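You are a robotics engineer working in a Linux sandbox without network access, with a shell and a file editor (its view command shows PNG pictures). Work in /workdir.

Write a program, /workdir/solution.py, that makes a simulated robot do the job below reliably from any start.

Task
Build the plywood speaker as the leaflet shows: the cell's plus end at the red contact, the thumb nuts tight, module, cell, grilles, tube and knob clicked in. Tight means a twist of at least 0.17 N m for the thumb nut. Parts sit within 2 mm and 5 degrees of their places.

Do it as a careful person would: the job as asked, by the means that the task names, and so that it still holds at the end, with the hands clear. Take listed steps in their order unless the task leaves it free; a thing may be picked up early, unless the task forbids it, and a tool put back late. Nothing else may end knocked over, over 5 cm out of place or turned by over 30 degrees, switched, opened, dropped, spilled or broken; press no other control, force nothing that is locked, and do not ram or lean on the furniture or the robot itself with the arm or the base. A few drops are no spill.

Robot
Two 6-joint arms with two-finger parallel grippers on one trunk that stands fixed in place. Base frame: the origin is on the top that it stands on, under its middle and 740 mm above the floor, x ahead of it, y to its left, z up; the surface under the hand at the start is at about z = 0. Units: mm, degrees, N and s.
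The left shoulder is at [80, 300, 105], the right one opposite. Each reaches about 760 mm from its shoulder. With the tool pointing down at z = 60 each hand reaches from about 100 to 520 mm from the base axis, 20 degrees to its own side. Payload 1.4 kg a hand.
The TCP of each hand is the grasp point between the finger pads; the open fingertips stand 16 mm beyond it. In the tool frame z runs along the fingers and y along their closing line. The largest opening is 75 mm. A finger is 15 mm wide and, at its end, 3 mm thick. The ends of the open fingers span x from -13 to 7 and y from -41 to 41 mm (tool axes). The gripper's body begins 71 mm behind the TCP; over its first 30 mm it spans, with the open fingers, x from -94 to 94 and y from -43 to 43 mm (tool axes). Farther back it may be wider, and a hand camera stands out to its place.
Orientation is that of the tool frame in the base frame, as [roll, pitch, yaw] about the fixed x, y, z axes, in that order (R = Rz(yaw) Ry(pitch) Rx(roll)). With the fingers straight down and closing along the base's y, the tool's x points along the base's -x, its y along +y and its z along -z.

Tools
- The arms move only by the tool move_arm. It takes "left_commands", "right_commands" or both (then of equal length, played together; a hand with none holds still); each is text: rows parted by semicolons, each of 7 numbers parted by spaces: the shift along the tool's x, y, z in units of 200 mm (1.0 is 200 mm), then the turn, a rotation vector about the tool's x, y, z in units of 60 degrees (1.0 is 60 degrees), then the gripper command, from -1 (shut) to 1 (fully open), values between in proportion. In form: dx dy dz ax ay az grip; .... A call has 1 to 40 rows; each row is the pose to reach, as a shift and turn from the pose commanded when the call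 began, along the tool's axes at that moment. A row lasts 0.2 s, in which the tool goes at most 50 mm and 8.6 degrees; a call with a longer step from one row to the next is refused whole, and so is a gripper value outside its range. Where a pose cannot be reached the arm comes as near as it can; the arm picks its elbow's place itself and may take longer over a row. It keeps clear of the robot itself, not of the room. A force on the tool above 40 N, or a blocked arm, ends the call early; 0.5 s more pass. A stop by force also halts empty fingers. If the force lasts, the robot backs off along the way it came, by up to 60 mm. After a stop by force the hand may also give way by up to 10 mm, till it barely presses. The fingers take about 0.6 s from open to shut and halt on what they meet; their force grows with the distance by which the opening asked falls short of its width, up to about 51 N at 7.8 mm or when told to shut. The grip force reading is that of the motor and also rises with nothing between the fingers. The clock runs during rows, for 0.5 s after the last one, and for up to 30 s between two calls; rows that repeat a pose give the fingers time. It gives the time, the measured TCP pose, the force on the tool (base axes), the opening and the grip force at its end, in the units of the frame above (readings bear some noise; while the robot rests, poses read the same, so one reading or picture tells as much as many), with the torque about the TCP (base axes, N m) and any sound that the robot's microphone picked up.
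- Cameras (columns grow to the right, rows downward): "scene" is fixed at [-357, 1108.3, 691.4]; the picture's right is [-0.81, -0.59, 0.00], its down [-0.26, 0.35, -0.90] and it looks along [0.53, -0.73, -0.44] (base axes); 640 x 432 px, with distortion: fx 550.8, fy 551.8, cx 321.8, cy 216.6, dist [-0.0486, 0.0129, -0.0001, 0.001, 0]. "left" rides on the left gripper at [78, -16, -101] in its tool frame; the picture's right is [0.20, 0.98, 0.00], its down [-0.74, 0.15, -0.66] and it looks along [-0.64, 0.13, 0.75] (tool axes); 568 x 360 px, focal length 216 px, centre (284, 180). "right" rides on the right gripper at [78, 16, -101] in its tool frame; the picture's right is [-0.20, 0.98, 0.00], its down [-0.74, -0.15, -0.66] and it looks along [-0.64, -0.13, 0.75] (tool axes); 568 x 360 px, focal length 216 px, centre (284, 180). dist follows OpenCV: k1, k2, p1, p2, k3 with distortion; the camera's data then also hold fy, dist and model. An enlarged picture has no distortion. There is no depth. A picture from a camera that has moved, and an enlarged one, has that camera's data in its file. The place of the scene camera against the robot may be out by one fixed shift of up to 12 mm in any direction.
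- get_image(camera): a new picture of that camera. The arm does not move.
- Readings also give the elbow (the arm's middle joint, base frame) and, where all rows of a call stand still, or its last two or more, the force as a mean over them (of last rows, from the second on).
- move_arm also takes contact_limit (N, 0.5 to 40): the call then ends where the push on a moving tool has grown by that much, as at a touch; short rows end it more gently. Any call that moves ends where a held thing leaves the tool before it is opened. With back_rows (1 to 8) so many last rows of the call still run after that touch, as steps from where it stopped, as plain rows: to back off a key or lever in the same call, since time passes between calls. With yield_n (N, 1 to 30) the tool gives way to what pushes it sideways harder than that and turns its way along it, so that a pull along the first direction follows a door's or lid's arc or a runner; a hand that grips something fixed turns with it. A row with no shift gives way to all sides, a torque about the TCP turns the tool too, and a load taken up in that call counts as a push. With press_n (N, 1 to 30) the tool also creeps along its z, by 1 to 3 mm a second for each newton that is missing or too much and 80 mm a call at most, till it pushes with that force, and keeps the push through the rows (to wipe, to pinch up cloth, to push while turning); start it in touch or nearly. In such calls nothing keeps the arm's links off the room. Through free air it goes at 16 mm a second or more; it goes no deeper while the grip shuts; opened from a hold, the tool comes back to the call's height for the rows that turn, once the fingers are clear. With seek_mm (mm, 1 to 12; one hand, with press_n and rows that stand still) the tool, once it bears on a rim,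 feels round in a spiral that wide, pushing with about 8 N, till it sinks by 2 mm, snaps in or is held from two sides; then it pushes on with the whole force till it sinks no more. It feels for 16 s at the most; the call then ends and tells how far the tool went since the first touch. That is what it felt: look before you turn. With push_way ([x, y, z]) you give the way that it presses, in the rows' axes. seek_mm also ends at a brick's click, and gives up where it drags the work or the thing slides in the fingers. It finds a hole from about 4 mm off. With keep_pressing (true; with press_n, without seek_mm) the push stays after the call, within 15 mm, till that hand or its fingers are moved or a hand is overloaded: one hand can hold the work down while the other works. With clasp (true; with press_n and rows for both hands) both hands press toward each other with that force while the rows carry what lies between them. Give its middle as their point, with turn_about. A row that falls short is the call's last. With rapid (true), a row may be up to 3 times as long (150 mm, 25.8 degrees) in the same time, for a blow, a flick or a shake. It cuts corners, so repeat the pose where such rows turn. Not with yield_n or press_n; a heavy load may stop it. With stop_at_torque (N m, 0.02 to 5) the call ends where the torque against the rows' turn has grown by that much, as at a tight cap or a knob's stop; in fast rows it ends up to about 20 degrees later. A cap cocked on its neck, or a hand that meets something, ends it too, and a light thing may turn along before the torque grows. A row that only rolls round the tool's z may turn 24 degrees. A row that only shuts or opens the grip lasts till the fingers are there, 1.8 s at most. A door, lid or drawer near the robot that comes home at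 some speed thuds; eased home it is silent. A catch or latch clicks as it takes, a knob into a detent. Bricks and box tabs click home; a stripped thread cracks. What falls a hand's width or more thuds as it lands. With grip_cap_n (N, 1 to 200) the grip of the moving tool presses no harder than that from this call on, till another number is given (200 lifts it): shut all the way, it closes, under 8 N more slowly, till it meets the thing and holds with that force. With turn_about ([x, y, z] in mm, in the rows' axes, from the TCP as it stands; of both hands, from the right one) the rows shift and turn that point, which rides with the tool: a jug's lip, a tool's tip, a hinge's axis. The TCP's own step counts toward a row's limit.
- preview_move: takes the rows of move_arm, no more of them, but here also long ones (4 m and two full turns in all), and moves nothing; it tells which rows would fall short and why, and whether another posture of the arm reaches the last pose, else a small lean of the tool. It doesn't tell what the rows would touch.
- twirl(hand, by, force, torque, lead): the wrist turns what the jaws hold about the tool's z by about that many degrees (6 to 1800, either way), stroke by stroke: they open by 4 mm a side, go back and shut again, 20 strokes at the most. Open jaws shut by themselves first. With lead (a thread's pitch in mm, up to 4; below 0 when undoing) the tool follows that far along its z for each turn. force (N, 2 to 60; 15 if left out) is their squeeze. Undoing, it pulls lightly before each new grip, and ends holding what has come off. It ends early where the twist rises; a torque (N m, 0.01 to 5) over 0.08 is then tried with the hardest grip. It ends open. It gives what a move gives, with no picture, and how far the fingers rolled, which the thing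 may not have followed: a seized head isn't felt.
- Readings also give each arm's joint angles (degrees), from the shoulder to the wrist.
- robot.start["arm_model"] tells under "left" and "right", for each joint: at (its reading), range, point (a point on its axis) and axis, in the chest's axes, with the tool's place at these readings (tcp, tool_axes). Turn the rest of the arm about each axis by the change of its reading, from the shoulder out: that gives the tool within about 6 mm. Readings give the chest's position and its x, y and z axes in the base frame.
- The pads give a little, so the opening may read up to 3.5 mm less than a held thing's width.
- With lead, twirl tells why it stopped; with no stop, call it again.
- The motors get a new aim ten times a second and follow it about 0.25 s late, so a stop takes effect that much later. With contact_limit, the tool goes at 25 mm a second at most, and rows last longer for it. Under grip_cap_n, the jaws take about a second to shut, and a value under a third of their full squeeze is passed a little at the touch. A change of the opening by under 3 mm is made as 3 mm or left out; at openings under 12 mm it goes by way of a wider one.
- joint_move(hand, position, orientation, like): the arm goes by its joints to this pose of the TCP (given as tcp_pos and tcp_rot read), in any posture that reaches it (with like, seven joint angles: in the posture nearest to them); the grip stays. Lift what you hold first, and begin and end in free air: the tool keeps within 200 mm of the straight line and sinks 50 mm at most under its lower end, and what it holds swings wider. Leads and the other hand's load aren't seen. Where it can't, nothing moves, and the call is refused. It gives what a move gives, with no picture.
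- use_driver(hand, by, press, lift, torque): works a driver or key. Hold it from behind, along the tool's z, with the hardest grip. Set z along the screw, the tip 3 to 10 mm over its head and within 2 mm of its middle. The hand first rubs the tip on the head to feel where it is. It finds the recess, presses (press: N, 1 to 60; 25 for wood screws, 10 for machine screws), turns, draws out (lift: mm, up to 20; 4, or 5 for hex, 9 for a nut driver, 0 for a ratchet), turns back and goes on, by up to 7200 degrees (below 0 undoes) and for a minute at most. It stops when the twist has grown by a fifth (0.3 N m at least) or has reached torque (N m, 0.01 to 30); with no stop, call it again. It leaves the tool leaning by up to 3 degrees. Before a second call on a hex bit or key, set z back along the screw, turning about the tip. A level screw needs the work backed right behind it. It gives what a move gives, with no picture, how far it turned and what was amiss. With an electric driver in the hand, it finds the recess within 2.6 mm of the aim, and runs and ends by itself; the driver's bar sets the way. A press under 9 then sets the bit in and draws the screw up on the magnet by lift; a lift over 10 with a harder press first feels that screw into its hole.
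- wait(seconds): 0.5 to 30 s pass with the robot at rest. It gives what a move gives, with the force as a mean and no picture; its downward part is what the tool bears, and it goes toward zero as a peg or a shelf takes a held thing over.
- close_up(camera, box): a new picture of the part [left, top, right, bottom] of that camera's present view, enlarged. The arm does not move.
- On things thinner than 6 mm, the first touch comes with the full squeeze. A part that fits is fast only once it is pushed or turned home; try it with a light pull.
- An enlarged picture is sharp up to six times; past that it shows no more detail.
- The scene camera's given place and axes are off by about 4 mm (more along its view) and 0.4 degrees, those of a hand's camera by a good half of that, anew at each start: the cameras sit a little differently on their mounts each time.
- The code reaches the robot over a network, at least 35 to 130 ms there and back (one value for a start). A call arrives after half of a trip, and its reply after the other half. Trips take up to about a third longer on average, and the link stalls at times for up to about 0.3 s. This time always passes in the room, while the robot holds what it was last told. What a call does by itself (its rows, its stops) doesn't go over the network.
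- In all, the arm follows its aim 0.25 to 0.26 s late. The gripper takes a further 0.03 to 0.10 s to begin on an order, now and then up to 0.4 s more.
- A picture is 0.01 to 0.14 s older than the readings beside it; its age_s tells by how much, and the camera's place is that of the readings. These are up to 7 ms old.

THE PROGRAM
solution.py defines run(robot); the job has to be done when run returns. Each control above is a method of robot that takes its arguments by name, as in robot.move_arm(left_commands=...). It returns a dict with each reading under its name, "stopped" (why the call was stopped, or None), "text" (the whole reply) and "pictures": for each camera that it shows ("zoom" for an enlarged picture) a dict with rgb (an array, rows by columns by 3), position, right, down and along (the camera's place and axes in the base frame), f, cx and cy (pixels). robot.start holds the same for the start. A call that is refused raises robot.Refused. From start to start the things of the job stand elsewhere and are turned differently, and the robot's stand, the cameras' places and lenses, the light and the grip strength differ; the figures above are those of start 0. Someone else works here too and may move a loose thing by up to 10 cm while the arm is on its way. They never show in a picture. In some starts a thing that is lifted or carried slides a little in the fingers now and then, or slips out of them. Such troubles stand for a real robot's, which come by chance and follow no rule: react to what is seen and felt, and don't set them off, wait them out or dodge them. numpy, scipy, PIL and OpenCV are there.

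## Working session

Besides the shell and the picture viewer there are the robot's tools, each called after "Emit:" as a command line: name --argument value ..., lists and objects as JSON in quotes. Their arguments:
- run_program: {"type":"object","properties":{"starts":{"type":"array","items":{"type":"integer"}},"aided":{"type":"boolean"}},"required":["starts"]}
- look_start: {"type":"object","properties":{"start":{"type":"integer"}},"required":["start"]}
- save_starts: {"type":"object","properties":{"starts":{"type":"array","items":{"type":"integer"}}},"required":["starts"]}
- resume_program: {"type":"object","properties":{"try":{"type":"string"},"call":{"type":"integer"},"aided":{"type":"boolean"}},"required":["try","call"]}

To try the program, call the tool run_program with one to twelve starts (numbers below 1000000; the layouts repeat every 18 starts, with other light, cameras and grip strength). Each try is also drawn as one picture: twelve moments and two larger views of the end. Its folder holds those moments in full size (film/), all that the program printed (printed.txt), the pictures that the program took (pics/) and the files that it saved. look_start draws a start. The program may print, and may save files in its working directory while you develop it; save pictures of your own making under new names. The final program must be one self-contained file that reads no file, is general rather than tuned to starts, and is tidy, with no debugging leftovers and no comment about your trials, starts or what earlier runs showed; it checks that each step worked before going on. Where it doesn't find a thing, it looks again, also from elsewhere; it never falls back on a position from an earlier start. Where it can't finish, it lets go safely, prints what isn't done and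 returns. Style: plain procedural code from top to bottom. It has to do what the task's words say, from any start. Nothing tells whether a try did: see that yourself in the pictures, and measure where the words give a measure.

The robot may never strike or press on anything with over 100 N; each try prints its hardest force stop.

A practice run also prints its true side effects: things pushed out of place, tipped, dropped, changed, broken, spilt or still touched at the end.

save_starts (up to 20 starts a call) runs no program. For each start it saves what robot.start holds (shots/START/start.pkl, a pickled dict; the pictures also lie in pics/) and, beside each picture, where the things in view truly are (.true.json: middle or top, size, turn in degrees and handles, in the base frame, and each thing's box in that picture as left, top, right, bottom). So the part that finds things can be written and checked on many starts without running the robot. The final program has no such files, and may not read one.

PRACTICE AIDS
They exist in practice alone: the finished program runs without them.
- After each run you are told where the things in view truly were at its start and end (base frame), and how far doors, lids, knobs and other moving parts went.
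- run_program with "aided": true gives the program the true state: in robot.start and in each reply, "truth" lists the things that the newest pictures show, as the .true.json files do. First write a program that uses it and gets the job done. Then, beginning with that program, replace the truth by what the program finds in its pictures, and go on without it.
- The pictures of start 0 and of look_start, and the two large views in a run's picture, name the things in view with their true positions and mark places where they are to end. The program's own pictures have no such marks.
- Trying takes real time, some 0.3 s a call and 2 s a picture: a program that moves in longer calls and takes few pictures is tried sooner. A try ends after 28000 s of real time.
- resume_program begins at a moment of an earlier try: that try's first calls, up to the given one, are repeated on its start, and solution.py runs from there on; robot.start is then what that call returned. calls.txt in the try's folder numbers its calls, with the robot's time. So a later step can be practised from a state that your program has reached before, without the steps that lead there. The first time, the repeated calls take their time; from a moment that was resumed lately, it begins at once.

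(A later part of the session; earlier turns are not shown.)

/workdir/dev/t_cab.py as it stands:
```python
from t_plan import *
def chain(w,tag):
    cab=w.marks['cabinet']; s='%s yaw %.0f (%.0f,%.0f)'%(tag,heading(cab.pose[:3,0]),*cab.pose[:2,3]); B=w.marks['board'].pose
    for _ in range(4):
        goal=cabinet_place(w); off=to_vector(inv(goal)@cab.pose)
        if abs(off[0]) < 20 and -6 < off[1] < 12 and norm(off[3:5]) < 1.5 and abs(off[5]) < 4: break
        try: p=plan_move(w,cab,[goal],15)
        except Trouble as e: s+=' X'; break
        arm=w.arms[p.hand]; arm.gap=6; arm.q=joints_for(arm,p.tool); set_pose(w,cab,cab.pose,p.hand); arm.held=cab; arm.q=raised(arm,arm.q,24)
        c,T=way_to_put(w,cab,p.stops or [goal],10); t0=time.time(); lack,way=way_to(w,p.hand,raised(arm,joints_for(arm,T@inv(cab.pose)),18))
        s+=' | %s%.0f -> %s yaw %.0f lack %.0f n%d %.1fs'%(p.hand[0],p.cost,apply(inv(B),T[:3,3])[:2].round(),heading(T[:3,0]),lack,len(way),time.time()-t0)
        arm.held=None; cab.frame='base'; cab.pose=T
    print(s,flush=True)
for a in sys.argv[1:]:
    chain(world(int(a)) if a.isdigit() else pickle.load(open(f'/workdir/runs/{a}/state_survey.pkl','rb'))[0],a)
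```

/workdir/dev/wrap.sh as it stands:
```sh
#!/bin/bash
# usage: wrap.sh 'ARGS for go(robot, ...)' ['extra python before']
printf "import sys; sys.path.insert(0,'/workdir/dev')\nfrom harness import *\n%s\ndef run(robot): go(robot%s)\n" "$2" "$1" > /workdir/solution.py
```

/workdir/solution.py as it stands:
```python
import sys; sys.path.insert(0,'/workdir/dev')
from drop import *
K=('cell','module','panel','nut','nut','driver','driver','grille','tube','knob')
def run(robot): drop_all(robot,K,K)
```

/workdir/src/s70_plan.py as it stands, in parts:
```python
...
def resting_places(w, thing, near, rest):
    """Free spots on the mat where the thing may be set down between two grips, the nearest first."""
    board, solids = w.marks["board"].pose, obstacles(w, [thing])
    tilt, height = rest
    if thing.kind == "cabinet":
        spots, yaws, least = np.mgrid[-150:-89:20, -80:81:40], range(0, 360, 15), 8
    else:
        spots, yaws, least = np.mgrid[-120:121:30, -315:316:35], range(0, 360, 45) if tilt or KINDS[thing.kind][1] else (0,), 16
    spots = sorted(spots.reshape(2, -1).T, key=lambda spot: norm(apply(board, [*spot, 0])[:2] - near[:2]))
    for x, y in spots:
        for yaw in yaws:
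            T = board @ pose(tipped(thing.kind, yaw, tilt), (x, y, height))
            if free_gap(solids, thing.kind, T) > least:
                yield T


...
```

```bash
cd /workdir; cat src/s50_move.py; cat src/s75_handle.py
```

```text
# ---------------------------------------------------------------- room for the hand

PULSE_GAIN = np.array([0.42, 0.6, 0.65, 0.48, 0.38, 0.52])
PULSE_SCATTER = np.array([0.06, 0.1, 0.12, 0.11, 0.05, 0.1])


def surroundings_shape():
    """The table, the arms' feet and the camera pole."""
    s = new_shape()
    add_box(s, (-400, 1000), (-1000, 1000), (-200, 0), edges=False)
    add_round(s, 0, 55, 500, 45)
    for hand in SIDE:
        add_round(s, 0, 40, 140, 40, *shoulder(hand)[:2])
    return s


def beside_board_shape():
    """Space kept free round the board, for the leaflet that leans behind it and for what lies at its ends."""
    s = new_shape()
    add_solid(s, [(x, y, z) for x, z in ((192, -11), (360, 250), (400, -11)) for y in (-230, 200)])
    heap = np.array([(10, 366), (-55, 366), (-150, 410), (-215, 480), (-215, 660), (75, 660), (75, 440)])
    add_solid(s, [(*(size * (point - [-50, 540]) + [-50, 540]), z) for point in heap for size, z in ((1, -11), (1, 25), (0.7, 100))])
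    add_box(s, (-120, 185), (-660, -378), (-11, 28), edges=False)
    return s


def unseen_shape():
    s = new_shape()
    add_box(s, (100, 700), (-700, 700), (0, 100), edges=False)
    return s


SURROUNDINGS, BESIDE_BOARD, UNSEEN = surroundings_shape(), beside_board_shape(), unseen_shape()


def obstacles(w, without=()):
    """The convex solids that stand about, as bounds and planes in the base frame."""
    placed = [(SURROUNDINGS, np.eye(4))]
    placed += [(BESIDE_BOARD, w.marks["board"].pose)] if w.surveyed else [(UNSEEN, np.eye(4))]
    placed += [(SHAPES[thing.kind], pose_of(w, thing)) for thing in w.things
               if thing.frame not in SIDE and not any(thing is other for other in without)]
    solids = []
    for shape, T in placed:
        for planes, corners in zip(shape["solids"], shape["corners"]):
            corners = apply(T, corners)
            solids.append((corners.min(0), corners.max(0), planes @ inv(T)))
    return solids


def hand_points(gap):
    """Points all over the gripper and its camera, in the tool's frame."""
    points = []
    for z in (16, 13, 10, 6, 2, -3, -8, -14, -20, -27, -35, -44):
        back = np.interp(-z, [-16, 6, 27, 45], [-4.5, -22.9, -49, -66])
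        thick = np.interp(-z, [-16, 11.1, 44], [2.9, 7.7, 20.8])
        for part in np.linspace(0, 1, int((7 - back) / 7) + 2):
            outside = thick + part * (min(thick, 5) - thick)
            points += [(7 + part * (back - 7), side * (gap / 2 + y), z) for side in (-1, 1) for y in (0, outside)]
    points += [(x, y, -52) for x in np.linspace(-98, 14, 9) for y in np.linspace(-62, 62, 9)]
    points += [(x, y, z) for x in (-92, 14) for y in (-62, 0, 62) for z in (-75, -100)]
    points += [(x, y, z) for x in (-76, -12) for y in (-25, 25) for z in (-130, -170, -200)]
    points += [(x, y, z) for x in (45, 80, 106) for y in (-30, 0, 30) for z in (-94, -125)]
    return np.array(points, float)


def clearances(solids, poses, points, cap=25.0, doubt=0.04):
    """For each tool pose, how far the points stay from the solids, less an allowance for their lever."""
    placed = (points @ poses[:, :3, :3].transpose(0, 2, 1) + poses[:, None, :3, 3]).reshape(-1, 3)
    gaps = np.full(len(placed), cap + 10.0)
    low, high = placed.min(0) - cap, placed.max(0) + cap
    for first, last, planes in solids:
        if (first < high).all() and (last > low).all():
            near = np.flatnonzero(placed[:, 2] < last[2] + cap)
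            near = near[((placed[near, :2] > first[:2] - cap) & (placed[near, :2] < last[:2] + cap)).all(1)]
            gaps[near] = np.minimum(gaps[near], (placed[near] @ planes[:, :3].T + planes[:, 3]).max(1, initial=-99))
    allowance = doubt * np.maximum(norm(points, axis=1) - 25, 0)
    return np.minimum((gaps.reshape(len(poses), -1) - allowance).min(1), cap)


def own_gap(hand, q, points):
    """How far the hand stays from the arm's own foot, shoulder and upper arm, and from the other arm when parked."""
    T = shift(*-shoulder(hand)[:2]) @ forward(hand, q)
    body, camera = apply(T, points[points[:, 0] < 40]), apply(T, [92, -16 * SIDE[hand], -110])
    swing = rz(-SIDE[hand] * q[0])
    upper, to_camera = swing @ ry(q[1])[:, 2], camera - swing @ [20, 0, 105]
    across = np.vstack([body, camera]) * [1, -SIDE[hand], 1]
    return min((np.abs(body) - [37, 95, 73]).max(1).min(),
               np.maximum(np.hypot(body[:, 0], body[:, 1]) - 60, body[:, 2] - 130).min(),
               max(math.hypot(*camera[:2]) - 69, camera[2] - 144),
               norm(to_camera - upper * np.clip(to_camera @ upper, 0, UPPER_ARM)) - 49,
               np.maximum(555 - across[:, 1], across[:, 0] - 320).min())


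def carried_points(arm):
    points = hand_points(arm.gap)
    if arm.held is None:
        return points
    shape = SHAPES[arm.held.kind]
    return np.vstack([points, apply(arm.held.pose, np.vstack([shape["points"][::3]] + shape["corners"]))])


# ---------------------------------------------------------------- moving

def send(w, hand, aims, **options):
    """Play joint aims as rows of move_arm. Returns the reason of a stop, or None."""
    arm, steps, stride = w.arms[hand], [], 3 if options.get("rapid") else 1
    for before, aim in zip([arm.aim] + aims, aims):
        move = to_vector(inv(forward(hand, before)) @ forward(hand, aim))
        n = int(max(norm(move[:3]) / 46, norm(move[3:]) / 8.2) / stride) + 1
        steps += [np.clip(before + (aim - before) * (k + 1) / n, LOWEST + 0.3, HIGHEST - 0.3) for k in range(n)]
    while steps:
        rows, start, turn = [], inv(forward(hand, arm.aim)), np.zeros(3)
        while steps and len(rows) < 40 and norm(turn) < 240:
            arm.aim = steps.pop(0)
            move = to_vector(start @ forward(hand, arm.aim))
            turn = move[3:] * (1 - 360 / norm(move[3:])) if norm(move[3:] - turn) > 180 else move[3:]
            rows.append(np.r_[move[:3] / 200, turn / 60, arm.grip])
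        text = "; ".join(" ".join(f"{value:.6f}" for value in row) for row in rows)
        reading = take_reading(w, call(w, "move_arm", **{hand + "_commands": text}, **options))
        if reading["stopped"] or "out of reach" in reading["text"]:
            arm.aim, arm.sure = arm.q, False
            return reading["stopped"] or "the arm cannot get there"
    return None


def at_rest(arm, q):
    """The aim at which the joints have no urge to leave q."""
    return q + (arm.drag[0] - arm.drag[1]) / 2


def resync(w, hand):
    """After a stop the commanded pose is not known: command it anew, in free air."""
    arm = w.arms[hand]
    arm.aim = np.clip(at_rest(arm, arm.q), LOWEST + 0.3, HIGHEST - 0.3)
    T = forward(hand, arm.aim)
    angles = Rotation.from_matrix(T[:3, :3]).as_euler("xyz", degrees=True)
    take_reading(w, call(w, "joint_move", hand=hand, position=T[:3, 3].tolist(), orientation=angles.tolist(),
                         like=np.insert(arm.q, 2, 0).tolist()))
    arm.sure = True


def eased(n):
    """So many shares of a way that starts and ends softly."""
    speeds = np.minimum(np.minimum(np.arange(n) + 0.6, n - 0.7 - np.arange(n)), 1.8)
    return np.cumsum(speeds) / speeds.sum()


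def follow(w, hand, path, extra=0.0, **options):
    """Go through these joint angles, one a row, leading each joint by its friction."""
    arm, aims, trend = w.arms[hand], [], np.zeros(6)
    first, play = arm.q, arm.play
    for step, q in zip(np.diff([first] + path, axis=0), path):
        trend = np.clip(trend + step / 0.3, -1, 1)
        aims.append(at_rest(arm, q) + trend * arm.drag.mean(0) + extra)
    stopped = send(w, hand, aims + [aims[-1], aims[-1], at_rest(arm, path[-1])], **options)
    if stopped:
        return stopped
    short = path[-1] - arm.q
    for step in np.diff([first + short] + path, axis=0):
        play = np.clip(play + step / BACKLASH, -1, 1)
    arm.play = play
    for j in np.flatnonzero((np.abs(path[-1] - path[max(len(path) - 5, 0)]) > 0.8) & arm.sure & (not options)):
        arm.drag[int(trend[j] < 0), j] += 0.3 * np.clip(short[j] * trend[j], -0.6, 0.6)
    return None


def glide(w, hand, way, pace=36.0):
    """Go softly to each of these joint angles in turn."""
    path, way = [], [np.clip(q, LOWEST + 1, HIGHEST - 1) for q in way]
    for a, b in zip([w.arms[hand].q] + way, way):
        length = norm(np.diff([forward(hand, a + (b - a) * part)[:3, 3] for part in (0, 0.5, 1)], axis=0), axis=1).sum()
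        turn = max(np.abs(b - a).max(), norm(to_vector(inv(forward(hand, a)) @ forward(hand, b))[3:]))
        path += [a + (b - a) * part for part in eased(int(max(length / pace, turn / 7)) + 3)]
    stopped = follow(w, hand, path)
    if stopped:
        raise Trouble(stopped)


def straight(w, hand, T, pace=25.0):
    """Move the tool along a straight line to its true pose T."""
    arm = w.arms[hand]
    goal = joints_for(arm, T)
    if room(goal) < 0.5:
        raise Trouble("out of reach")
    glide(w, hand, [goal], pace)


def raised(arm, q, height):
    """Joint angles with the tool so much higher: straight up while that can be, then by the shoulder.

    Close to the arm's own foot the way slants outward."""
    lifts, T, points = np.linspace(0, height, 12), forward(arm.hand, q), hand_points(arm.gap)
    outward = T[:2, 3] - shoulder(arm.hand)[:2]
    for slant in (0, 0.25, 0.5) if height > 17 and norm(outward) < 170 else (0,):
        ways = inverse(arm.hand, np.array([shift(*(outward / norm(outward) * slant * z), z) for z in lifts]) @ T)
        if own_gap(arm.hand, ways[-1], points) > 10:
            break
    k = int(np.cumprod(room(ways[1:]) > min(2, room(q))).sum())
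    reach = norm(forward(arm.hand, ways[k])[:2, 3] - shoulder(arm.hand)[:2]) - 20
    return ways[k] - [0, math.degrees((height - lifts[k]) / max(reach, 150)), 0, 0, 0, 0]


def rise(w, hand, height, pace=25.0):
    arm = w.arms[hand]
    glide(w, hand, [raised(arm, arm.q, height)], pace)
    if not arm.sure:
        resync(w, hand)


def way_to(w, hand, goal):
    """How much room the best way to these joint angles lacks, and its corners.

    It leads up and over whatever stands between; where that is not enough it also swings out from the robot."""
    arm, solids = w.arms[hand], obstacles(w)
    points, levels = carried_points(arm), [true_tool(arm, q)[2, 3] for q in (arm.q, goal)]
    choices = []
    for out in (0, 40, 80, 120):
        for level in np.arange(min(levels), max(levels) + 150, 14):
            a, b = (raised(arm, q, level - z) if level > z + 3 else q for q, z in zip((arm.q, goal), levels))
            corners = [a] + [joints_for(arm, shift(x=out) @ true_tool(arm, q)) for q in (a, b) if out] + [b]
            way = np.vstack([np.linspace(p, q, int(np.abs(q - p).max() / 2.5) + 3) for p, q in zip(corners, corners[1:])])
            if out and room(way).min() < 2:
                continue
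            gaps = clearances(solids, np.array([true_tool(arm, q) for q in way]), points)
            own = [own_gap(hand, q, points) for q in way]
            needed = min(16, 2 + 0.25 * norm(true_tool(arm, a)[:2, 3] - true_tool(arm, b)[:2, 3]) + 0.2 * abs(a[5] - b[5]))
            lack = max(needed - gaps.min(), 0) + 0.2 * max(min(own[0], own[-1], 8) - min(own), 0)
            choices.append((lack, [q for q in corners if q is not arm.q and q is not goal] + [goal]))
            if lack == 0:
                break
        best = min(choices, key=lambda choice: choice[0])
        if best[0] < 8:
            break
    return best


def travel(w, hand, goal):
    arm = w.arms[hand]
    if not arm.sure:
        resync(w, hand)
    glide(w, hand, way_to(w, hand, goal)[1], 38 if arm.held is None else 30)


def settle(w, hand, T, tolerance, point=(0, 0, 10), levers=(0.6, 0.6, 0.5)):
    """Bring a point of the tool to where it is at pose T, by short pulses on the joints that do most good.

    The levers say how many mm of error a degree about each base axis is worth."""
    arm = w.arms[hand]
    J = jacobian(hand, arm.q)
    J[:3] += np.cross(np.radians(J[3:].T), T[:3, :3] @ point).T
    J *= np.array([1, 1, 0.6, *levers])[:, None] / tolerance
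    misses = []
    for _ in range(12):
        miss = J @ (joints_for(arm, T) - arm.q)
        misses.append(norm(miss))
        if misses[-1] < 1 or len(misses) > 5 and min(misses[-5:]) > 0.9 * min(misses[:-5]) and misses[-1] < 1.3 * min(misses):
            break
        choices = []
        for used in itertools.product((False, True), repeat=6):
            want = np.linalg.solve((J * used).T @ (J * used) + 0.05 * np.eye(6), (J * used).T @ miss)
            choices.append((norm(miss - J @ want) ** 2 + 0.5 * norm(J * used * PULSE_SCATTER) ** 2, want))
        want = min(choices[1:], key=lambda choice: choice[0])[1]
        way, before = np.sign(want), arm.q
        want = want - arm.errors[PLAY] * (way - arm.play) * np.abs(way)
        if np.abs(want).max() > 1.5:
            straight(w, hand, T)
            continue
        kick = 1.5 * way * np.where(way > 0, *arm.drag) + want / PULSE_GAIN
        stopped = send(w, hand, [np.where(way, before + kick, at_rest(arm, before)), at_rest(arm, before + want)])
        if stopped:
            raise Trouble(stopped)
        for j in np.flatnonzero(way):
            short = (want[j] - arm.q[j] + before[j]) * way[j] / PULSE_GAIN[j] / 1.5
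            arm.drag[int(way[j] < 0), j] += 0.5 * np.clip(short, -0.4, 0.4)
        arm.drag = np.clip(arm.drag, DRAG - 0.7, DRAG + 0.9)
    return misses[-1] < 1


def open_to(w, hand, gap, **options):
    """Set the fingers' opening, the arm holding still."""
    arm = w.arms[hand]
    arm.grip = float(np.clip(gap / 37.5 - 1, -1, 1))
    return send(w, hand, [arm.aim] * 2, **options)
# ---------------------------------------------------------------- taking things and setting them down

def corners_of(thing, T):
    return apply(T, np.vstack(SHAPES[thing.kind]["corners"]))


def held_thing(w):
    return next((arm.held for arm in w.arms.values() if arm.held), None)


def slipped(arm):
    """Whether the fingers' opening shows that what they held has left them."""
    return abs(arm.gap - arm.held.width) > min(4.5, 0.6 * arm.held.width)


def look(w, hand):
    """Learn from a wide picture where the hand is against the landmarks. Returns those that it confirms."""
    pic = take_picture(w, hand)
    return [name for name in standing_marks(w) if track(w, pic, name)]


def rests_at(w, kind, place):
    """The tilts at which such a thing can rest at this place, each with the height that it has then."""
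    rests = [(tilt, height + ground_height(w, place[None, :2], tilt)[0]) for tilt, height in rests_of(kind)]
    return [rest for rest in rests if np.isfinite(rest[1])]


def at_ease(w, thing, T):
    """Pose T with the tilt of the nearest way in which such a thing rests, and its height if it is near that."""
    slope = angle_between(T[:3, 2], [0, 0, 1])
    tilt, height = min(rests_at(w, thing.kind, T[:3, 3]), key=lambda rest: abs(rest[0] - slope) + 0.3 * abs(T[2, 3] - rest[1]))
    middle = bounds(SHAPES[thing.kind])[0]
    R = turn_onto(T[:3, 2], (rz(heading(T[:3, 2])) @ ry(tilt))[:, 2]) @ T[:3, :3]
    T = pose(R, apply(T, middle) - R @ middle)
    drop = T[2, 3] - height
    return shift(z=-drop) @ T if drop < 4.5 else T


def in_line(w, thing, T):
    """Pose T moved into line with the thing's seat, at the height that it has."""
    seat = w.marks["cabinet"].pose @ thing.seat
    seat = seat @ pose(rz(heading((inv(seat) @ T)[:3, 0]))) if thing.kind in ROUND else seat
    return shift(z=T[2, 3] - seat[2, 3]) @ seat


def best_rest(w, pic, thing, T):
    """Of all the ways in which a round thing may rest where it is seen, the one that the picture bears out best."""
    eye, centre, poses = pic["camera"][:3, 3], bounds(SHAPES[thing.kind])[0], [T]
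    middle = apply(T, centre)
    for tilt, height in rests_at(w, thing.kind, middle):
        level = height + (ry(tilt) @ centre)[2]
        place = eye + (middle - eye) * (level - eye[2]) / (middle[2] - eye[2])
        poses += [pose(tipped(thing.kind, yaw, tilt), place) @ shift(*-centre) for yaw in range(0, 360 if tilt % 180 else 1, 30)]
    fits = [fit_thing(w, pic, thing, U, spread_for(U, [3, 3, 0.7, 1, 1, 10])) for U in poses]
    return max(fits, key=lambda found: (support(found) + 2 * found["pose"][2, 2]) * found["colour"])["pose"]


def sight(w, hand, thing, doubt):
    """Measure a thing that lies within about doubt mm of where it is expected. Returns how sure that is, or 0."""
    seen = look(w, hand)
    if thing.kind in LANDMARKS:
        return float(thing.kind in seen)
    pic = zoom_on(w, hand, corners_of(thing, pose_of(w, thing)), 6 + 2 * doubt)
    if pic is None:
        return 0.0
    if thing.frame == "cabinet":
        track(w, pic, "cabinet")
    T = pose_of(w, thing)
    free = fit_thing(w, pic, thing, T, spread_for(T, [doubt, doubt, 2, 4, 4, 1.5 * doubt]))
    if thing.kind in SWAY and thing.frame == "board" and 0.15 < merit_of(free) < (0.5 if thing.home is None else 1):
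        T = best_rest(w, pic, thing, free["pose"])
        free = fit_thing(w, pic, thing, T, spread_for(T, [2, 2, 2, 4, 4, 4]))
    if thing.seat is None:
        T, sigmas = at_ease(w, thing, free["pose"]), [2.5, 2.5, 0.5 if thing.frame == "board" else 2, 0.5, 0.5, 2]
    else:
        T, sigmas = in_line(w, thing, free["pose"]), [0.4, 0.4, 3, 0.7, 0.7, 0.7]
    level = fit_thing(w, pic, thing, T, spread_for(T, sigmas))
    sunk = thing.seat is None and free["pose"][2, 3] < T[2, 3] - 1.5
    found = level if level["share"] > free["share"] - 0.13 - 0.15 * sunk * (level["share"] > 0.45) and level["strain"] < 4 else free
    if thing.kind == "cell" and thing.seat is None:
        T = found["pose"] @ pose(rx(180), (0, 0, -1.8))
        found = max(found, fit_thing(w, pic, thing, T, spread_for(T, [2, 2, 0.5, 0.5, 0.5, 1])), key=lambda end: end["colour"])
    merit = merit_of(dict(found, strain=free["strain"], colour=max(found["colour"], 0.65 * (thing.kind == "knob"))))
    if merit < 0.33 or found["count"] < 20:
        return 0.0
    set_pose(w, thing, found["pose"], thing.frame)
    return merit


def measure_held(w, hand, pic=None):
    """See how the thing sits in the fingers: as it was taken, slid down, or else shifted and turned in any way."""
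    arm, thing = w.arms[hand], w.arms[hand].held
    if slipped(arm):
        raise Trouble(f"the {thing.kind} has slipped from the fingers")
    pic = pic or zoom_on(w, hand, corners_of(thing, pose_of(w, thing)), 10)
    T, fits = true_tool(arm), []
    down = np.r_[-T[2, :3] * [1, 0, 1] @ thing.anchor[:3, :3], 0, 0, 0]
    for slide, sigmas, penalty, enough in ((0, [thing.play, 0.5, 0.5, 0.5, 0.8, 0.8], 0, 0.72),
                                           (4, [thing.play, 0.5, 0.5, 0.5, 2, 0.8], 0.04, 0.7),
                                           (0, [4, 0.7, 3, 1.5, 7, 3], 0.09, 0.55), (0, [8, 1, 6, 3, 18, 5], 0.16, 0)):
        spread = spread_for(thing.anchor, sigmas) + np.outer(down, down) * 0.4 * slide ** 2
        found = fit_thing(w, pic, thing, T @ thing.anchor @ shift(*down[:3] * slide), spread)
        fits.append((found["share"] - penalty - min(0.008 * found["strain"] ** 2, 0.2), found))
        if found["share"] > enough and found["strain"] < 2.3 + 1.7 * (len(fits) > 1):
            break
    found = max(fits, key=lambda entry: entry[0])[1]
    if found["share"] < 0.4:
        raise Trouble(f"the {thing.kind} is not seen in the fingers")
    thing.pose = inv(T) @ found["pose"]
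    if found is not fits[0][1]:
        thing.anchor = thing.pose
    elif thing.play > 0.6:
        thing.anchor = shift(x=thing.pose[0, 3] - thing.anchor[0, 3]) @ thing.anchor
    thing.play = 0.6


def widest_opening(w, thing, T, width):
    """The widest useful opening at which the fingers still stay clear of what stands beside the thing."""
    solids = obstacles(w, [thing])
    gaps = [min(width + more, 75) for more in (18, 13, 9, 6)]
    free = [clearances(solids, T[None], hand_points(gap), 2.5, 0.01)[0] for gap in gaps]
    return gaps[int(np.argmax(np.array(free) > max(free) - 0.3))]


def share_in_view(w, arm, thing, T):
    """How much of what the camera could show of a thing it would show with the tool at pose T."""
    pic = {"camera": T @ camera_mount(arm), "f": 216, "cx": 284, "cy": 180, "rgb": np.empty((360, 568)),
           "fingers": (fingers_shape(75), inv(camera_mount(arm)), 0.8)}
    shape, seen = SHAPES[thing.kind], inv(pic["camera"]) @ pose_of(w, thing)
    shown = visible_edges(pic, shape, seen, blockers(w, pic, shape, seen, thing)[1:])[0]
    return len(shown) / max(len(visible_edges(dict(pic, f=20), shape, seen)[0]), 1)


def vantage(w, arm, thing, q):
    """Joint angles near q from which the camera sees the thing past what stands beside it."""
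    T, solids, choices = true_tool(arm, q), obstacles(w), []
    for x, y, z in ((0, 0, 0), (-25, 0, 10), (-50, 0, 25), (0, 40, 25), (0, -40, 25), (-30, 40, 45), (-30, -40, 45)):
        U = shift(z=z) @ T @ shift(x, y)
        joints = joints_for(arm, U)
        free = min(clearances(solids, U[None], hand_points(75))[0], own_gap(arm.hand, joints, hand_points(75)))
        if not choices or room(joints) > 2 and free > 6:
            choices.append((min(share_in_view(w, arm, thing, U), 0.8) - 0.01 * len(choices), joints))
    return q if thing.kind in LANDMARKS else max(choices, key=lambda choice: choice[0])[1]


def take(w, thing, plan):
    """Look at the thing from above, grip it as planned and lift it. False: it lies elsewhere than planned."""
    hand, arm = plan.hand, w.arms[plan.hand]
    thing.misses += 1
    if thing.misses > 4 and thing.kind not in LANDMARKS:
        raise Gone(thing)
    planned = pose_of(w, thing)
    relation = inv(planned) @ plan.tool
    height = corners_of(thing, planned)[:, 2].max() - apply(plan.tool, [0, 0, 16])[2]
    arm.grip = widest_opening(w, thing, plan.tool, 23 if thing.kind == "module" else plan.grip.width) / 37.5 - 1
    above = raised(arm, joints_for(arm, plan.tool), height + 18)
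    reach(w, hand, vantage(w, arm, thing, above))
    for lift, doubt, tolerance in ((min(height + 3, 16), 5, 1.5), (0, 1.5, 0.8)):
        in_view = lift or thing.kind in LANDMARKS or share_in_view(w, arm, thing, true_tool(arm)) > 0.6
        if in_view and not sight(w, hand, thing, doubt):
            thing.shunned.append(arm.q)
            raise Gone(thing)
        T = pose_of(w, thing) @ relation
        if norm(to_vector(inv(plan.tool) @ T)) > 18:
            return False
        if lift and norm(true_tool(arm)[:2, 3] - T[:2, 3]) > 20:
            travel(w, hand, raised(arm, joints_for(arm, T), height + 18))
        straight(w, hand, shift(z=lift) @ T)
        arrived = settle(w, hand, shift(z=lift) @ T, tolerance)
    if not arrived and norm(to_vector(inv(T) @ true_tool(arm))[:3] * [0.6, 0.6, 1]) > 2.5:
        thing.shunned.append(arm.q)
        raise Trouble(f"the fingers do not get to the {thing.kind}")
    shut_on(w, hand, thing, relation, plan.grip.width)
    if thing.kind in LANDMARKS:
        loosen(w, thing.kind, [3, 3, 1.5, 1, 1, 1.5], forget=True)
    rise(w, hand, 24)
    measure_held(w, hand)
    return True


def shut_on(w, hand, thing, grip, width):
    """Shut the fingers on a thing of this width; grip is the tool's planned pose in the thing's frame."""
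    arm = w.arms[hand]
    held = inv(true_tool(arm)) @ pose_of(w, thing)
    open_to(w, hand, 0)
    if abs(arm.gap - width + 1) > min(3.5, 0.5 * width):
        thing.shunned.append(arm.q)
        raise Trouble(f"the fingers missed the {thing.kind}")
    arm.held, thing.frame, thing.width, thing.play = thing, hand, arm.gap, 1.0
    thing.seat, thing.home, thing.misses = None, None, 0
    thing.pose = thing.anchor = centred(held, inv(grip))


def centred(before, planned):
    """How a thing sits once the pads have shut on it: they leave it only its shift and turn in their plane."""
    move = to_vector(before @ inv(planned) @ shift(z=10))
    return from_vector(move * [1, 0, 1, 0, 1, 0]) @ shift(z=-10) @ planned


def pressing(arm, force):
    """What the joints' aims must lead by for the tool to push straight down with this force."""
    return jacobian(arm.hand, arm.q)[2] * -force / STIFFNESS


def dip(w, hand, distance):
    """Lower the tool a few mm by the shoulder alone, so that the wrist's friction keeps its aim."""
    arm = w.arms[hand]
    step = np.eye(6)[1] * (distance / -jacobian(hand, arm.q)[2, 1] + arm.drag[:, 1].mean())
    return send(w, hand, [at_rest(arm, arm.q) + step * part for part in (0.5, 0.75, 1, 1)])


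def relax(w, hand):
    """Take all push off the tool."""
    arm = w.arms[hand]
    send(w, hand, [at_rest(arm, arm.q)] * 2)


def let_go(w, hand, frame):
    """Open the fingers a little and rise off the thing, which now belongs to the given frame."""
    arm, thing = w.arms[hand], w.arms[hand].held
    relax(w, hand)
    set_pose(w, thing, pose_of(w, thing), frame)
    arm.held = None
    open_to(w, hand, max(widest_opening(w, thing, true_tool(arm), thing.width + 1), 13))
    rise(w, hand, corners_of(thing, pose_of(w, thing))[:, 2].max() - apply(true_tool(arm), [0, 0, 16])[2] + 14)


def set_down(w, thing, stops):
    """Put the held thing on the mat at one of these poses."""
    hand, arm = thing.frame, w.arms[thing.frame]
    _, T = way_to_put(w, thing, stops, 10)
    if T is None:
        raise Trouble(f"the {thing.kind} cannot be set down as it is held")
    on_board = inv(w.marks["board"].pose) @ T
    reach(w, hand, raised(arm, joints_for(arm, T @ inv(thing.pose)), 18))
    look(w, hand)
    measure_held(w, hand)
    goal = shift(z=2) @ w.marks["board"].pose @ on_board @ inv(thing.pose)
    straight(w, hand, goal)
    settle(w, hand, goal, 2.0)
    dip(w, hand, 5)
    let_go(w, hand, "base" if thing.kind in LANDMARKS else "board")
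    if thing.kind not in LANDMARKS:
        T = pose_of(w, thing)
        set_pose(w, thing, pose(turn_onto(T[:3, 2], stops[0][:3, 2] * [1, 1, 1]) @ T[:3, :3], [*T[:2, 3], stops[0][2, 3]]), "board")
    sight(w, hand, thing, 5)


def put_aside(w, thing):
    """Set the held thing down on the nearest free spot: in a way in which it rests, or else as it is held."""
    here, depth = pose_of(w, thing)[:3, 3], carried_points(w.arms[thing.frame])[:, 2].max()
    for as_held, rest in itertools.product((False, True), mat_rests(thing.kind)):
        for stop in itertools.islice(resting_places(w, thing, here, rest), 40):
            spot = np.r_[stop[:2, 3], w.marks["board"].pose[2, 3] + depth + 1]
            stops = [stop] + [tool(spot, yaw) @ thing.pose for yaw in range(0, 360, 45)] if as_held else swayed(thing.kind, stop)
            if way_to_put(w, thing, stops, 10)[0] < 12 + 12 * as_held:
                set_down(w, thing, stops)
                return
    raise Trouble(f"there is no place to set the {thing.kind} down")


def cabinet_place(w, ignored=()):
    """Where both hands can work on the cabinet: along the board's near edge, near the robot's middle."""
    cabinet, board = w.marks["cabinet"], w.marks["board"].pose
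    solids = obstacles(w, [cabinet, *ignored])
    places = [board @ pose(rz(-90), (-100, y, 60)) for y in range(-45, 61, 5)]
    return min(places, key=lambda T: abs(T[1, 3] - 10) + 30 * max(12 - free_gap(solids, "cabinet", T), 0))


def make_room(w):
    """Move the nuts that keep the cabinet so far to one side that its far studs would be hard to reach."""
    nuts = [thing for thing in w.things if thing.kind == "nut"]
    goal = cabinet_place(w, nuts)
    for nut in nuts:
        here = middle_of(w, nut)
        if (np.abs(apply(inv(goal), here)[:2]) < [160, 77]).all() and abs(cabinet_place(w)[1, 3]) > max(95, abs(goal[1, 3]) + 10):
            stop = next(T for T in resting_places(w, nut, here, mat_rests("nut")[0]) if T[0, 3] > goal[0, 3] + 85)
            plan = plan_move(w, nut, [stop], 10)
            if not take(w, nut, plan):
                raise Trouble("the nut lies elsewhere than it seemed")
            set_down(w, nut, plan.stops or swayed("nut", stop))


def place_cabinet(w):
    cabinet = w.marks["cabinet"]
    if held_thing(w):
        put_aside(w, held_thing(w))
    make_room(w)
    for _ in range(4):
        goal = cabinet_place(w)
        off = to_vector(inv(goal) @ cabinet.pose)
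        if abs(off[0]) < 20 and -6 < off[1] < 12 and norm(off[3:5]) < 1.5 and abs(off[5]) < 4:
            return
        plan = plan_move(w, cabinet, [goal], 15)
        if take(w, cabinet, plan):
            set_down(w, cabinet, plan.stops or [goal])
```

```bash
cd /workdir; export OMP_NUM_THREADS=1; cp src/s70_plan.py /tmp/s70.bak; sed -i 's/np.mgrid\[-150:-89:20, -80:81:40\]/np.mgrid[-130:-89:20, -80:81:20]/' src/s70_plan.py; cd dev; time python3 t_cab.py 047_start80 046_start80 047_start79 $(seq 0 17)
```

```text
047_start80 yaw 89 (235,45) | l14 -> [-130.   -0.] yaw 135 lack 0 n3 0.0s | r3 -> [-100.   10.] yaw -90 lack 0 n5 0.5s
046_start80 yaw 90 (235,46) | l14 -> [-130.    0.] yaw 136 lack 0 n3 0.0s | r3 -> [-100.   10.] yaw -89 lack 0 n5 0.5s
047_start79 yaw 99 (224,-8) | r14 -> [-110.   40.] yaw 59 lack 0 n3 0.0s | l3 -> [-100.   35.] yaw -91 lack 4 n3 0.3s
0 yaw -90 (260,123) | l1 -> [-100.  -30.] yaw -90 lack 0 n1 0.0s
1 yaw -90 (210,-27) | l0 -> [-100.   35.] yaw -90 lack 0 n3 0.0s
2 yaw -90 (210,23) | r0 -> [-100.   -5.] yaw -90 lack 0 n1 0.0s
3 yaw -90 (260,-30) | r0 -> [-100.   35.] yaw -90 lack 0 n3 0.0s
4 yaw -122 (209,-40) | r0 -> [-100.   35.] yaw -90 lack 0 n3 0.0s
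5 yaw 47 (206,70) | l1 -> [-100.  -10.] yaw -90 lack 3 n3 0.2s
6 yaw -67 (223,-81) | r1 -> [-100.   35.] yaw -90 lack 0 n3 0.0s
7 yaw 100 (223,-5) | r12 -> [-130.   20.] yaw 45 lack 0 n3 0.0s | l1 -> [-100.   35.] yaw -90 lack 0 n5 0.4s
8 yaw 89 (241,41) | l14 -> [-130.    0.] yaw 135 lack 0 n3 0.0s | r3 -> [-100.   10.] yaw -90 lack 0 n5 0.4s
9 yaw -90 (260,73) | l1 -> [-100.  -30.] yaw -90 lack 0 n1 0.0s
10 yaw -86 (233,53) | l0 -> [-100.   10.] yaw -90 lack 0 n3 0.0s
11 yaw -121 (201,-20) | r0 -> [-100.   35.] yaw -90 lack 0 n3 0.0s
12 yaw -129 (198,36) | l2 -> [-100.   -5.] yaw -90 lack 0 n1 0.0s
13 yaw -90 (210,23) | r0 -> [-100.    5.] yaw -90 lack 0 n1 0.0s
14 yaw 56 (226,-13) | l4 -> [-100.   35.] yaw -90 lack 0 n5 0.4s
15 yaw -90 (210,23) | r0 -> [-100.    5.] yaw -90 lack 0 n1 0.0s
16 yaw 131 (203,-45) | r1 -> [-100.   35.] yaw -90 lack 0 n5 0.3s
17 yaw -101 (157,-11) | l1 -> [-100.  -15.] yaw -90 lack 0 n1 0.0s
real	0m9.924s
user	0m9.651s
sys	0m0.186s
```

```bash
cd /workdir
cat dev/harness.py; cat src/s90_run.py
```

```text
# dev wrapper: logging, annotated pictures, checkpoints
import sys,os,traceback; sys.path.insert(0,'/workdir/dev')
os.environ['OMP_NUM_THREADS']='1'; os.environ['OPENBLAS_NUM_THREADS']='1'
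import lib
from lib import *
LOG=open('log.txt','a',buffering=1); N=dict(call=0,pic=0,depth=0)
def log(*a): print('[%d]'%N['call']+' '*N['depth'],*a,file=LOG)
def f(v,n=1): return '('+' '.join(('%.'+str(n)+'f')%x for x in np.ravel(v))+')'
class Spy:
    def __init__(s,r): s.r=r; s.start=r.start; s.Refused=r.Refused
    def __getattr__(s,k):
        fn=getattr(s.r,k)
        def g(**kw):
            out=fn(**kw); N['call']+=1; t=out.get('text','')
            snd=[l for l in t.split('\n') if any(x in l.lower() for x in('click','thud','crack','sound','heard','short','could not','reach'))]
            if out.get('stopped') or snd or k in('twirl',): log('   !',k,out.get('stopped'),snd, t if k=='twirl' and N.get('verbose') else '')
            return out
        return g
def spy(name,after):
    fn=getattr(lib,name)
    def g(*a,**kw):
        N['depth']+=1
        try: r=fn(*a,**kw)
        finally: N['depth']-=1
        after(r,*a,**kw); return r
    setattr(lib,name,g)
def keep(pic,items,tag):
    N['pic']+=1; os.makedirs('dbg',exist_ok=True); cv2.imwrite('dbg/%03d_%s.jpg'%(N['pic'],tag),draw(pic,items),[1,88]); return N['pic']
def fit_log(r,w,pic,thing,T,spread):
    if not w.surveyed or N.get('quiet'): return
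    n=keep(pic,[(SHAPES[thing.kind],r['T'],blockers(w,pic,SHAPES[thing.kind],r['T'],thing))],thing.kind)
    if thing.kind in SMALL_KINDS:
        names={id(s):k for k,s in SHAPES.items()}; arm=w.arms[pic['hand']]
        pickle.dump(dict(pic={k:v for k,v in pic.items() if k not in('tones','distances','colours','rgb','fingers')},jpg=cv2.imencode('.jpg',pic['rgb'],[1,97])[1],gap=arm.gap,T=r['T'],guess=inv(pic['camera'])@T,spread=spread,kind=thing.kind,frame=thing.frame,seat=thing.seat,board=w.marks['board'].pose,cabinet=pose_of(w,w.marks['cabinet']),tool=true_tool(arm),blockers=[(names.get(id(b[0]),'fingers'),b[1],b[2]) for b in blockers(w,pic,SHAPES[thing.kind],r['T'],thing)]),open('dbg/%03d.pkl'%n,'wb'))
    if not N.get('nofit'): log('fit#%d'%n,thing.kind,'z%.1f'%(pic['f']/216),'e%.2f c%.2f n%d s%.1f'%(r['share'],r['colour'],r['count'],r['strain']),'d',f(r['pose'][:3,3]-T[:3,3]),f(T[:3,:3]@to_vector(inv(T)@r['pose'])[3:]))
spy('fit_thing',fit_log)
_find=lib.find_in
def quiet_find(*a):
    N['quiet']=1; r=_find(*a); N['quiet']=0; return r
lib.find_in=quiet_find
_br=lib.best_rest
def quiet_rest(w,p,t,T):
    N['quiet']=1; r=_br(w,p,t,T); N['quiet']=0; log('best_rest tilt %.0f -> %.0f'%(angle_between(T[:3,2],[0,0,1]),angle_between(r[:3,2],[0,0,1]))); return r
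lib.best_rest=quiet_rest
def tl(w,h): T=true_tool(w.arms[h]); return f(T[:3,3])
spy('settle',lambda r,w,h,T,tol,*a:log('settle',r,'tol',tol,f(true_tool(w.arms[h])[:3,3]-T[:3,3]),f(T[:3,:3]@to_vector(inv(T)@true_tool(w.arms[h]))[3:])))
spy('travel',lambda r,w,h,q:log('travel',h,tl(w,h),'q',f(w.arms[h].q,0),'miss',f(w.arms[h].q-q)) if w.surveyed else 0)
spy('open_to',lambda r,w,h,g,**k:log('open_to %.0f gap %.1f force %.0f'%(g,w.arms[h].gap,w.reading[h+'_finger_force'])))
spy('dip',lambda r,w,h,d:log('dip',d,tl(w,h),f(w.reading[h+'_ft_force'])))
spy('plan_move',lambda p,w,t,g,l:log('PLAN',t.kind,f(pose_of(w,t)[:3,3],0),p.hand,'cost %.1f'%p.cost,'lean %.0f'%angle_between(p.tool[:3,2],[0,0,-1]),'stop',None if p.stops is None else f(p.stops[0][:3,3],0),'t=%.0f'%w.reading['t']))
spy('measure_held',lambda r,w,h,pic=None:log('held',f(w.arms[h].held.pose[:3,3]),'z',f(w.arms[h].held.pose[:3,2],3),'gap %.1f'%w.arms[h].gap))
def things(w):
    for t in w.things: T=pose_of(w,t); log(t.kind,f(T[:3,3]),'yaw %.1f tilt %.1f merit %.1f'%(heading(T[:3,0]),angle_between(T[:3,2],[0,0,1]),t.merit))
def save(w,tag):
    r=w.robot; w.robot=None; pickle.dump((w,dict(N,jobs=len(JOBS))),open(f'state_{tag}.pkl','wb')); w.robot=r; log('SAVED',tag,'call',N['call'],'t',w.reading['t'])
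def load(robot,path):
    w,n=pickle.load(open(path,'rb')); w.robot=Spy(robot); w.__dict__.setdefault('hunches',[]); N['call']=n['call']; [a.__dict__.setdefault('bearing',False) for a in w.arms.values()]; [t.__dict__.setdefault(k,None) for t in w.things for k in ('seat','home')]; del JOBS[:len(JOBS)-n.get('jobs',15)]; return w

def rel(w,thing,seat):
    T=inv(w.marks['cabinet'].pose)@pose_of(w,thing); return f(T[:3,3]-seat[:3,3],2)+f(seat[:3,:3]@to_vector(inv(seat)@T)[3:])
def snap(w,hand,pts,tag,margin=14):
    p=zoom_on(w,hand,pts,margin); N['pic']+=1; cv2.imwrite('dbg/%03d_%s.jpg'%(N['pic'],tag),draw(p,[]),[1,90]); log('snap',N['pic'],tag)
for nm in ('sink','push','shake'):
    if hasattr(lib,nm): spy(nm,lambda r,w,h,*a,nm=nm:log(nm,f([x for x in a if np.ndim(x)==0]),tl(w,h),'F',f(w.reading[h+'_ft_force']),'clicks',w.clicks))
spy('watch',lambda r,w,t,seat,*a:log('watch',rel(w,t,seat)))
spy('lower_in',lambda r,*a:log('lower_in',r))
spy('twist_on',lambda r,w,h:N.setdefault('tw',[]).append('%.2f/%.2f'%(r,w.reading[h+'_moment'][2])))
spy('tighten',lambda r,w,h,n:log('tighten %.2f'%r,' '.join(N.pop('tw',[])),'cab',f(w.marks['cabinet'].pose[:3,3]),'%.1f'%heading(w.marks['cabinet'].pose[:3,0])))
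spy('regrip',lambda r,w,h,n,*a:log('regrip nut',f(n.pose[:3,3]),'q6 %.0f'%w.arms[h].q[5],'wall %.0f'%(time.time()-T0),'hold',f(w.reading[OTHER[h]+'_ft_force'],0),'t %.0f'%w.reading['t']))
_settle=lib.settle; _send=lib.send
def send(w,h,aims,**k):
    r=_send(w,h,aims,**k)
    if 'trace' in N: N['trace'].append(w.arms[h].q.copy())
    return r
lib.send=send
def settle(w,h,T,tol,*a):
    N['trace']=[w.arms[h].q.copy()]
    try: r=_settle(w,h,T,tol,*a)
    finally: tr=N.pop('trace')
    if not r and norm(true_tool(w.arms[h])[:3,3]-T[:3,3])>2.5: g=joints_for(w.arms[h],T); log('TRACE goal',f(g,0),' '.join(f(q-g) for q in tr[:8]))
    return r
lib.settle=settle
def truth(w,names=None):
    tr=w.robot.get_image(camera='scene').get('truth')
    if tr is None: return
    for t in (tr if isinstance(tr,list) else tr.get('things',[])):
        if names is None or any(n in str(t.get('name','')) for n in names): log('TRUTH',t['name'],t['centre'],t['yaw'],t['tilt'],t['foot_top_z'])

JOBS=list_jobs()
def _print(*a):
    log('PRINT',*a); N.get('mute') or print('[%d]'%N['call'],str(' '.join(map(str,a)))[:90])
    if isinstance(a[-1],Exception) and not isinstance(a[-1],Trouble): log('PRINT CRASH',traceback.format_exc())
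lib.print=_print
_install=lib.install
def install(w,task):
    if not hasattr(task,'began'): task.began=1; save(w,'%02d'%(15-len(JOBS))); log('=====',task.kind,'t=%.0f'%w.reading['t'],'wall %.0f'%(time.time()-T0))
    _install(w,task)
    if task.kind!='panel': log('FINAL',task.kind,rel(w,task.thing,task.seat@pose(rz(heading((inv(task.seat)@inv(w.marks['cabinet'].pose)@pose_of(w,task.thing))[:3,0])))))
lib.install=install; T0=time.time()
_survey=lib.survey
def survey(w):
    _study=lib.study_views
    def study(w,views): r=w.robot; w.robot=None; pickle.dump((w,views),open('views.pkl','wb')); w.robot=r; _study(w,views)
    lib.study_views=study; _survey(w); lib.study_views=_study; things(w); save(w,'survey')
lib.survey=survey
spy('find_small',lambda t,w,k,n:log('FOUND',k,f(pose_of(w,t)[:3,3]),'tilt %.0f merit %.2f'%(angle_between(pose_of(w,t)[:3,2],[0,0,1]),t.merit)))
spy('find_large',lambda t,w,k:log('FOUND',k,f(w.marks[k].pose[:3,3]),'%.1f'%heading(w.marks[k].pose[:3,0])))
START=int(os.getcwd().split('start')[-1].split('_')[0]) if 'start' in os.getcwd() else -1
spy('held_fast',lambda r,w,h:log('held_fast',r,tl(w,h)))
spy('press_on',lambda r,w,t:log('PRESSED',t.kind,'clicked',clicked(w,t)))
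def go(robot,state=None,nuts=True,nopush=()):
    if not nuts: lib.screw_down=lambda w,t:None
    if START in nopush:
        _ph=lib.push_home; lib.push_home=lambda w,h,t,*a:_ph(w,h,t,*a) if w.arms[h].held is None or a or not t.press else None
    w=load(robot,state) if state else new_world(Spy(robot))
    try: lib.build(w,JOBS)
    except Exception: log('PRINT CRASH',traceback.format_exc()); raise
    finally: log('END t=%.0f wall %.0f cpu %.0f'%(w.reading['t'],time.time()-T0,time.process_time())); save(w,'end')
# ---------------------------------------------------------------- the job

def next_part(w, task):
    """The loose thing of the task's kind that lies nearest to its seat."""
    goal = apply(w.marks["cabinet"].pose, task.seat[:3, 3])
    loose = [thing for thing in w.things if thing.kind == task.kind and not thing.done]
    return min(loose, key=lambda thing: norm(middle_of(w, thing) - goal)) if loose else find_small(w, task.kind, goal)


def fetch(w, task):
    """Get a part into a hand in a way that lets it go into its seat. Returns it, and the seat as it will lie there."""
    cabinet = w.marks["cabinet"]
    for _ in range(8):
        thing, stops = held_thing(w), None
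        if thing is None:
            thing = next_part(w, task)
            plan = plan_move(w, thing, [cabinet.pose @ task.seat], task.entry + 4)
            if not take(w, thing, plan):
                continue
            stops = plan.stops
        cost, T = way_to_put(w, thing, [cabinet.pose @ task.seat], task.entry + 4)
        if stops and way_to_put(w, thing, stops, 10)[1] is not None:
            set_down(w, thing, stops)
        elif cost < 25:
            return thing, inv(cabinet.pose) @ T
        elif thing.kind == "partition" and thing.width > 20:
            hand_over(w, thing)
        else:
            put_aside(w, thing)
    raise Trouble(f"no grip takes the {task.kind} to its place")


def height_in_seat(w, task, thing):
    """How high a thing stands over the task's seat, or None if it does not lie in it."""
    T = inv(w.marks["cabinet"].pose) @ pose_of(w, thing)
    off = T[:3, 3] - task.seat[:3, 3]
    inside = norm(off[:2]) < 4.5 and off[2] < task.proud + 4.5 and angle_between(T[:3, 2], task.seat[:3, 2]) < 10
    return off[2] if inside and thing.kind == task.kind and thing.frame not in SIDE else None


def held_square(w, thing):
    """Whether the fingers stand upright over the thing's middle, so that a hard push does not tip it."""
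    T = true_tool(w.arms[thing.frame])
    return angle_between(T[:3, 2], [0, 0, -1]) < 17 and norm((middle_of(w, thing) - apply(T, [0, 0, 11]))[:2]) < 10


def put_in(w, task):
    """Fetch a part, put it into its seat and let go. A nut that its stud has caught is never pulled away."""
    thing, seat = fetch(w, task)
    hand = thing.frame
    try:
        lead_in(w, thing, task, seat)
    except Trouble:
        if thing.kind != "nut" or slipped(w.arms[hand]) or not held_fast(w, hand):
            raise
    if thing.kind != "nut":
        push_home(w, hand, task, 54 if held_square(w, thing) else 12)
    task.thing, thing.shunned, thing.seat = thing, [], seat
    let_go(w, hand, "cabinet")
    if thing.kind == "nut":
        thing.pose = shift(z=task.proud) @ seat
    if thing.kind != "panel":
        sight(w, hand, thing, 2)


def install(w, task):
    """Put one part in its place and make it fast; after a trouble this goes on where it was."""
    if task.thing is None:
        task.thing = next((thing for thing in w.things if height_in_seat(w, task, thing) is not None), None)
    if task.thing is None:
        put_in(w, task)
    if task.kind == "panel":
        close_cabinet(w)
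        return
    for _ in range(4):
        height = height_in_seat(w, task, task.thing)
        if clicked(w, task):
            return
        if height is None:
            task.thing = None
            raise Trouble(f"the {task.kind} does not sit in its place")
        if task.kind == "nut":
            screw_down(w, task)
            return
        if task.press is None and height < 1.6:
            return
        press_on(w, task)
    raise Trouble(f"the {task.kind} does not go home")


def clear_hands(w):
    """Lift the hands off the work. Returns a thing that has slipped from the fingers, if any."""
    lost = None
    for hand, arm in w.arms.items():
        if arm.held and slipped(arm):
            lost, arm.held = arm.held, None
            T, level = pose_of(w, lost), w.marks["board"].pose[2, 3] + rests_of(lost.kind)[0][1]
            set_pose(w, lost, pose(rz(heading(T[:3, 0])), [*T[:2, 3], level]), "base" if lost.kind in LANDMARKS else "board")
        arm.bearing = False
        if true_tool(arm)[2, 3] < 135:
            relax(w, hand)
            if arm.held is None and arm.grip < -0.99 and arm.gap > 2:
                open_to(w, hand, arm.gap + 14)
            rise(w, hand, min(50, 140 - true_tool(arm)[2, 3]))
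    return lost


def persist(w, step, *arguments):
    """Do a step; after a trouble lift the hands, find what is missing and try again."""
    missing = []
    for attempt in range(10):
        try:
            if attempt:
                missing += filter(None, [clear_hands(w)])
            while missing:
                find_again(w, missing.pop())
            step(w, *arguments)
            return
        except Exception as trouble:
            print("trouble:", trouble)
            if isinstance(trouble, Gone):
                missing.append(trouble.thing)
                for task in arguments:
                    task.thing = None if task.thing is trouble.thing else task.thing
    raise Trouble("too many troubles")


def find_the_rest(w):
    """Look for what the survey has missed; what stays hidden is looked for again when its turn comes."""
    for kind in SMALL_KINDS:
        for _ in range(KINDS[kind][0] - sum(thing.kind == kind for thing in w.things)):
            hunches = [thing for thing in w.hunches if thing.kind == kind and not overlaps(w, thing)]
            try:
                find_small(w, kind, middle_of(w, (hunches + [w.marks["board"]])[0]))
            except Trouble as trouble:
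                print("trouble:", trouble)


def leave(w):
    """Put down what is still held and take both hands away."""
    for _ in range(3):
        try:
            clear_hands(w)
            if held_thing(w):
                put_aside(w, held_thing(w))
            for hand in SIDE:
                park(w, hand)
            return
        except Exception as trouble:
            print("trouble:", trouble)
    print("Not done: taking the hands clear")


def build(w, jobs):
    try:
        if not w.surveyed:
            persist(w, survey)
            find_the_rest(w)
            persist(w, place_cabinet)
        while jobs:
            w.task, jobs[0].clicks = jobs[0], w.clicks
            persist(w, install, jobs[0])
            jobs.pop(0).thing.done = True
    except Trouble as trouble:
        print(f"Stopped: {trouble}. Not done:", ", ".join(task.kind for task in jobs))
    leave(w)


def run(robot):
    build(new_world(robot), list_jobs())
```

```bash
cd /workdir; dev/wrap.sh '' 'del JOBS[:]'; cat solution.py
```

```text
import sys; sys.path.insert(0,'/workdir/dev')
from harness import *
del JOBS[:]
def run(robot): go(robot)
```

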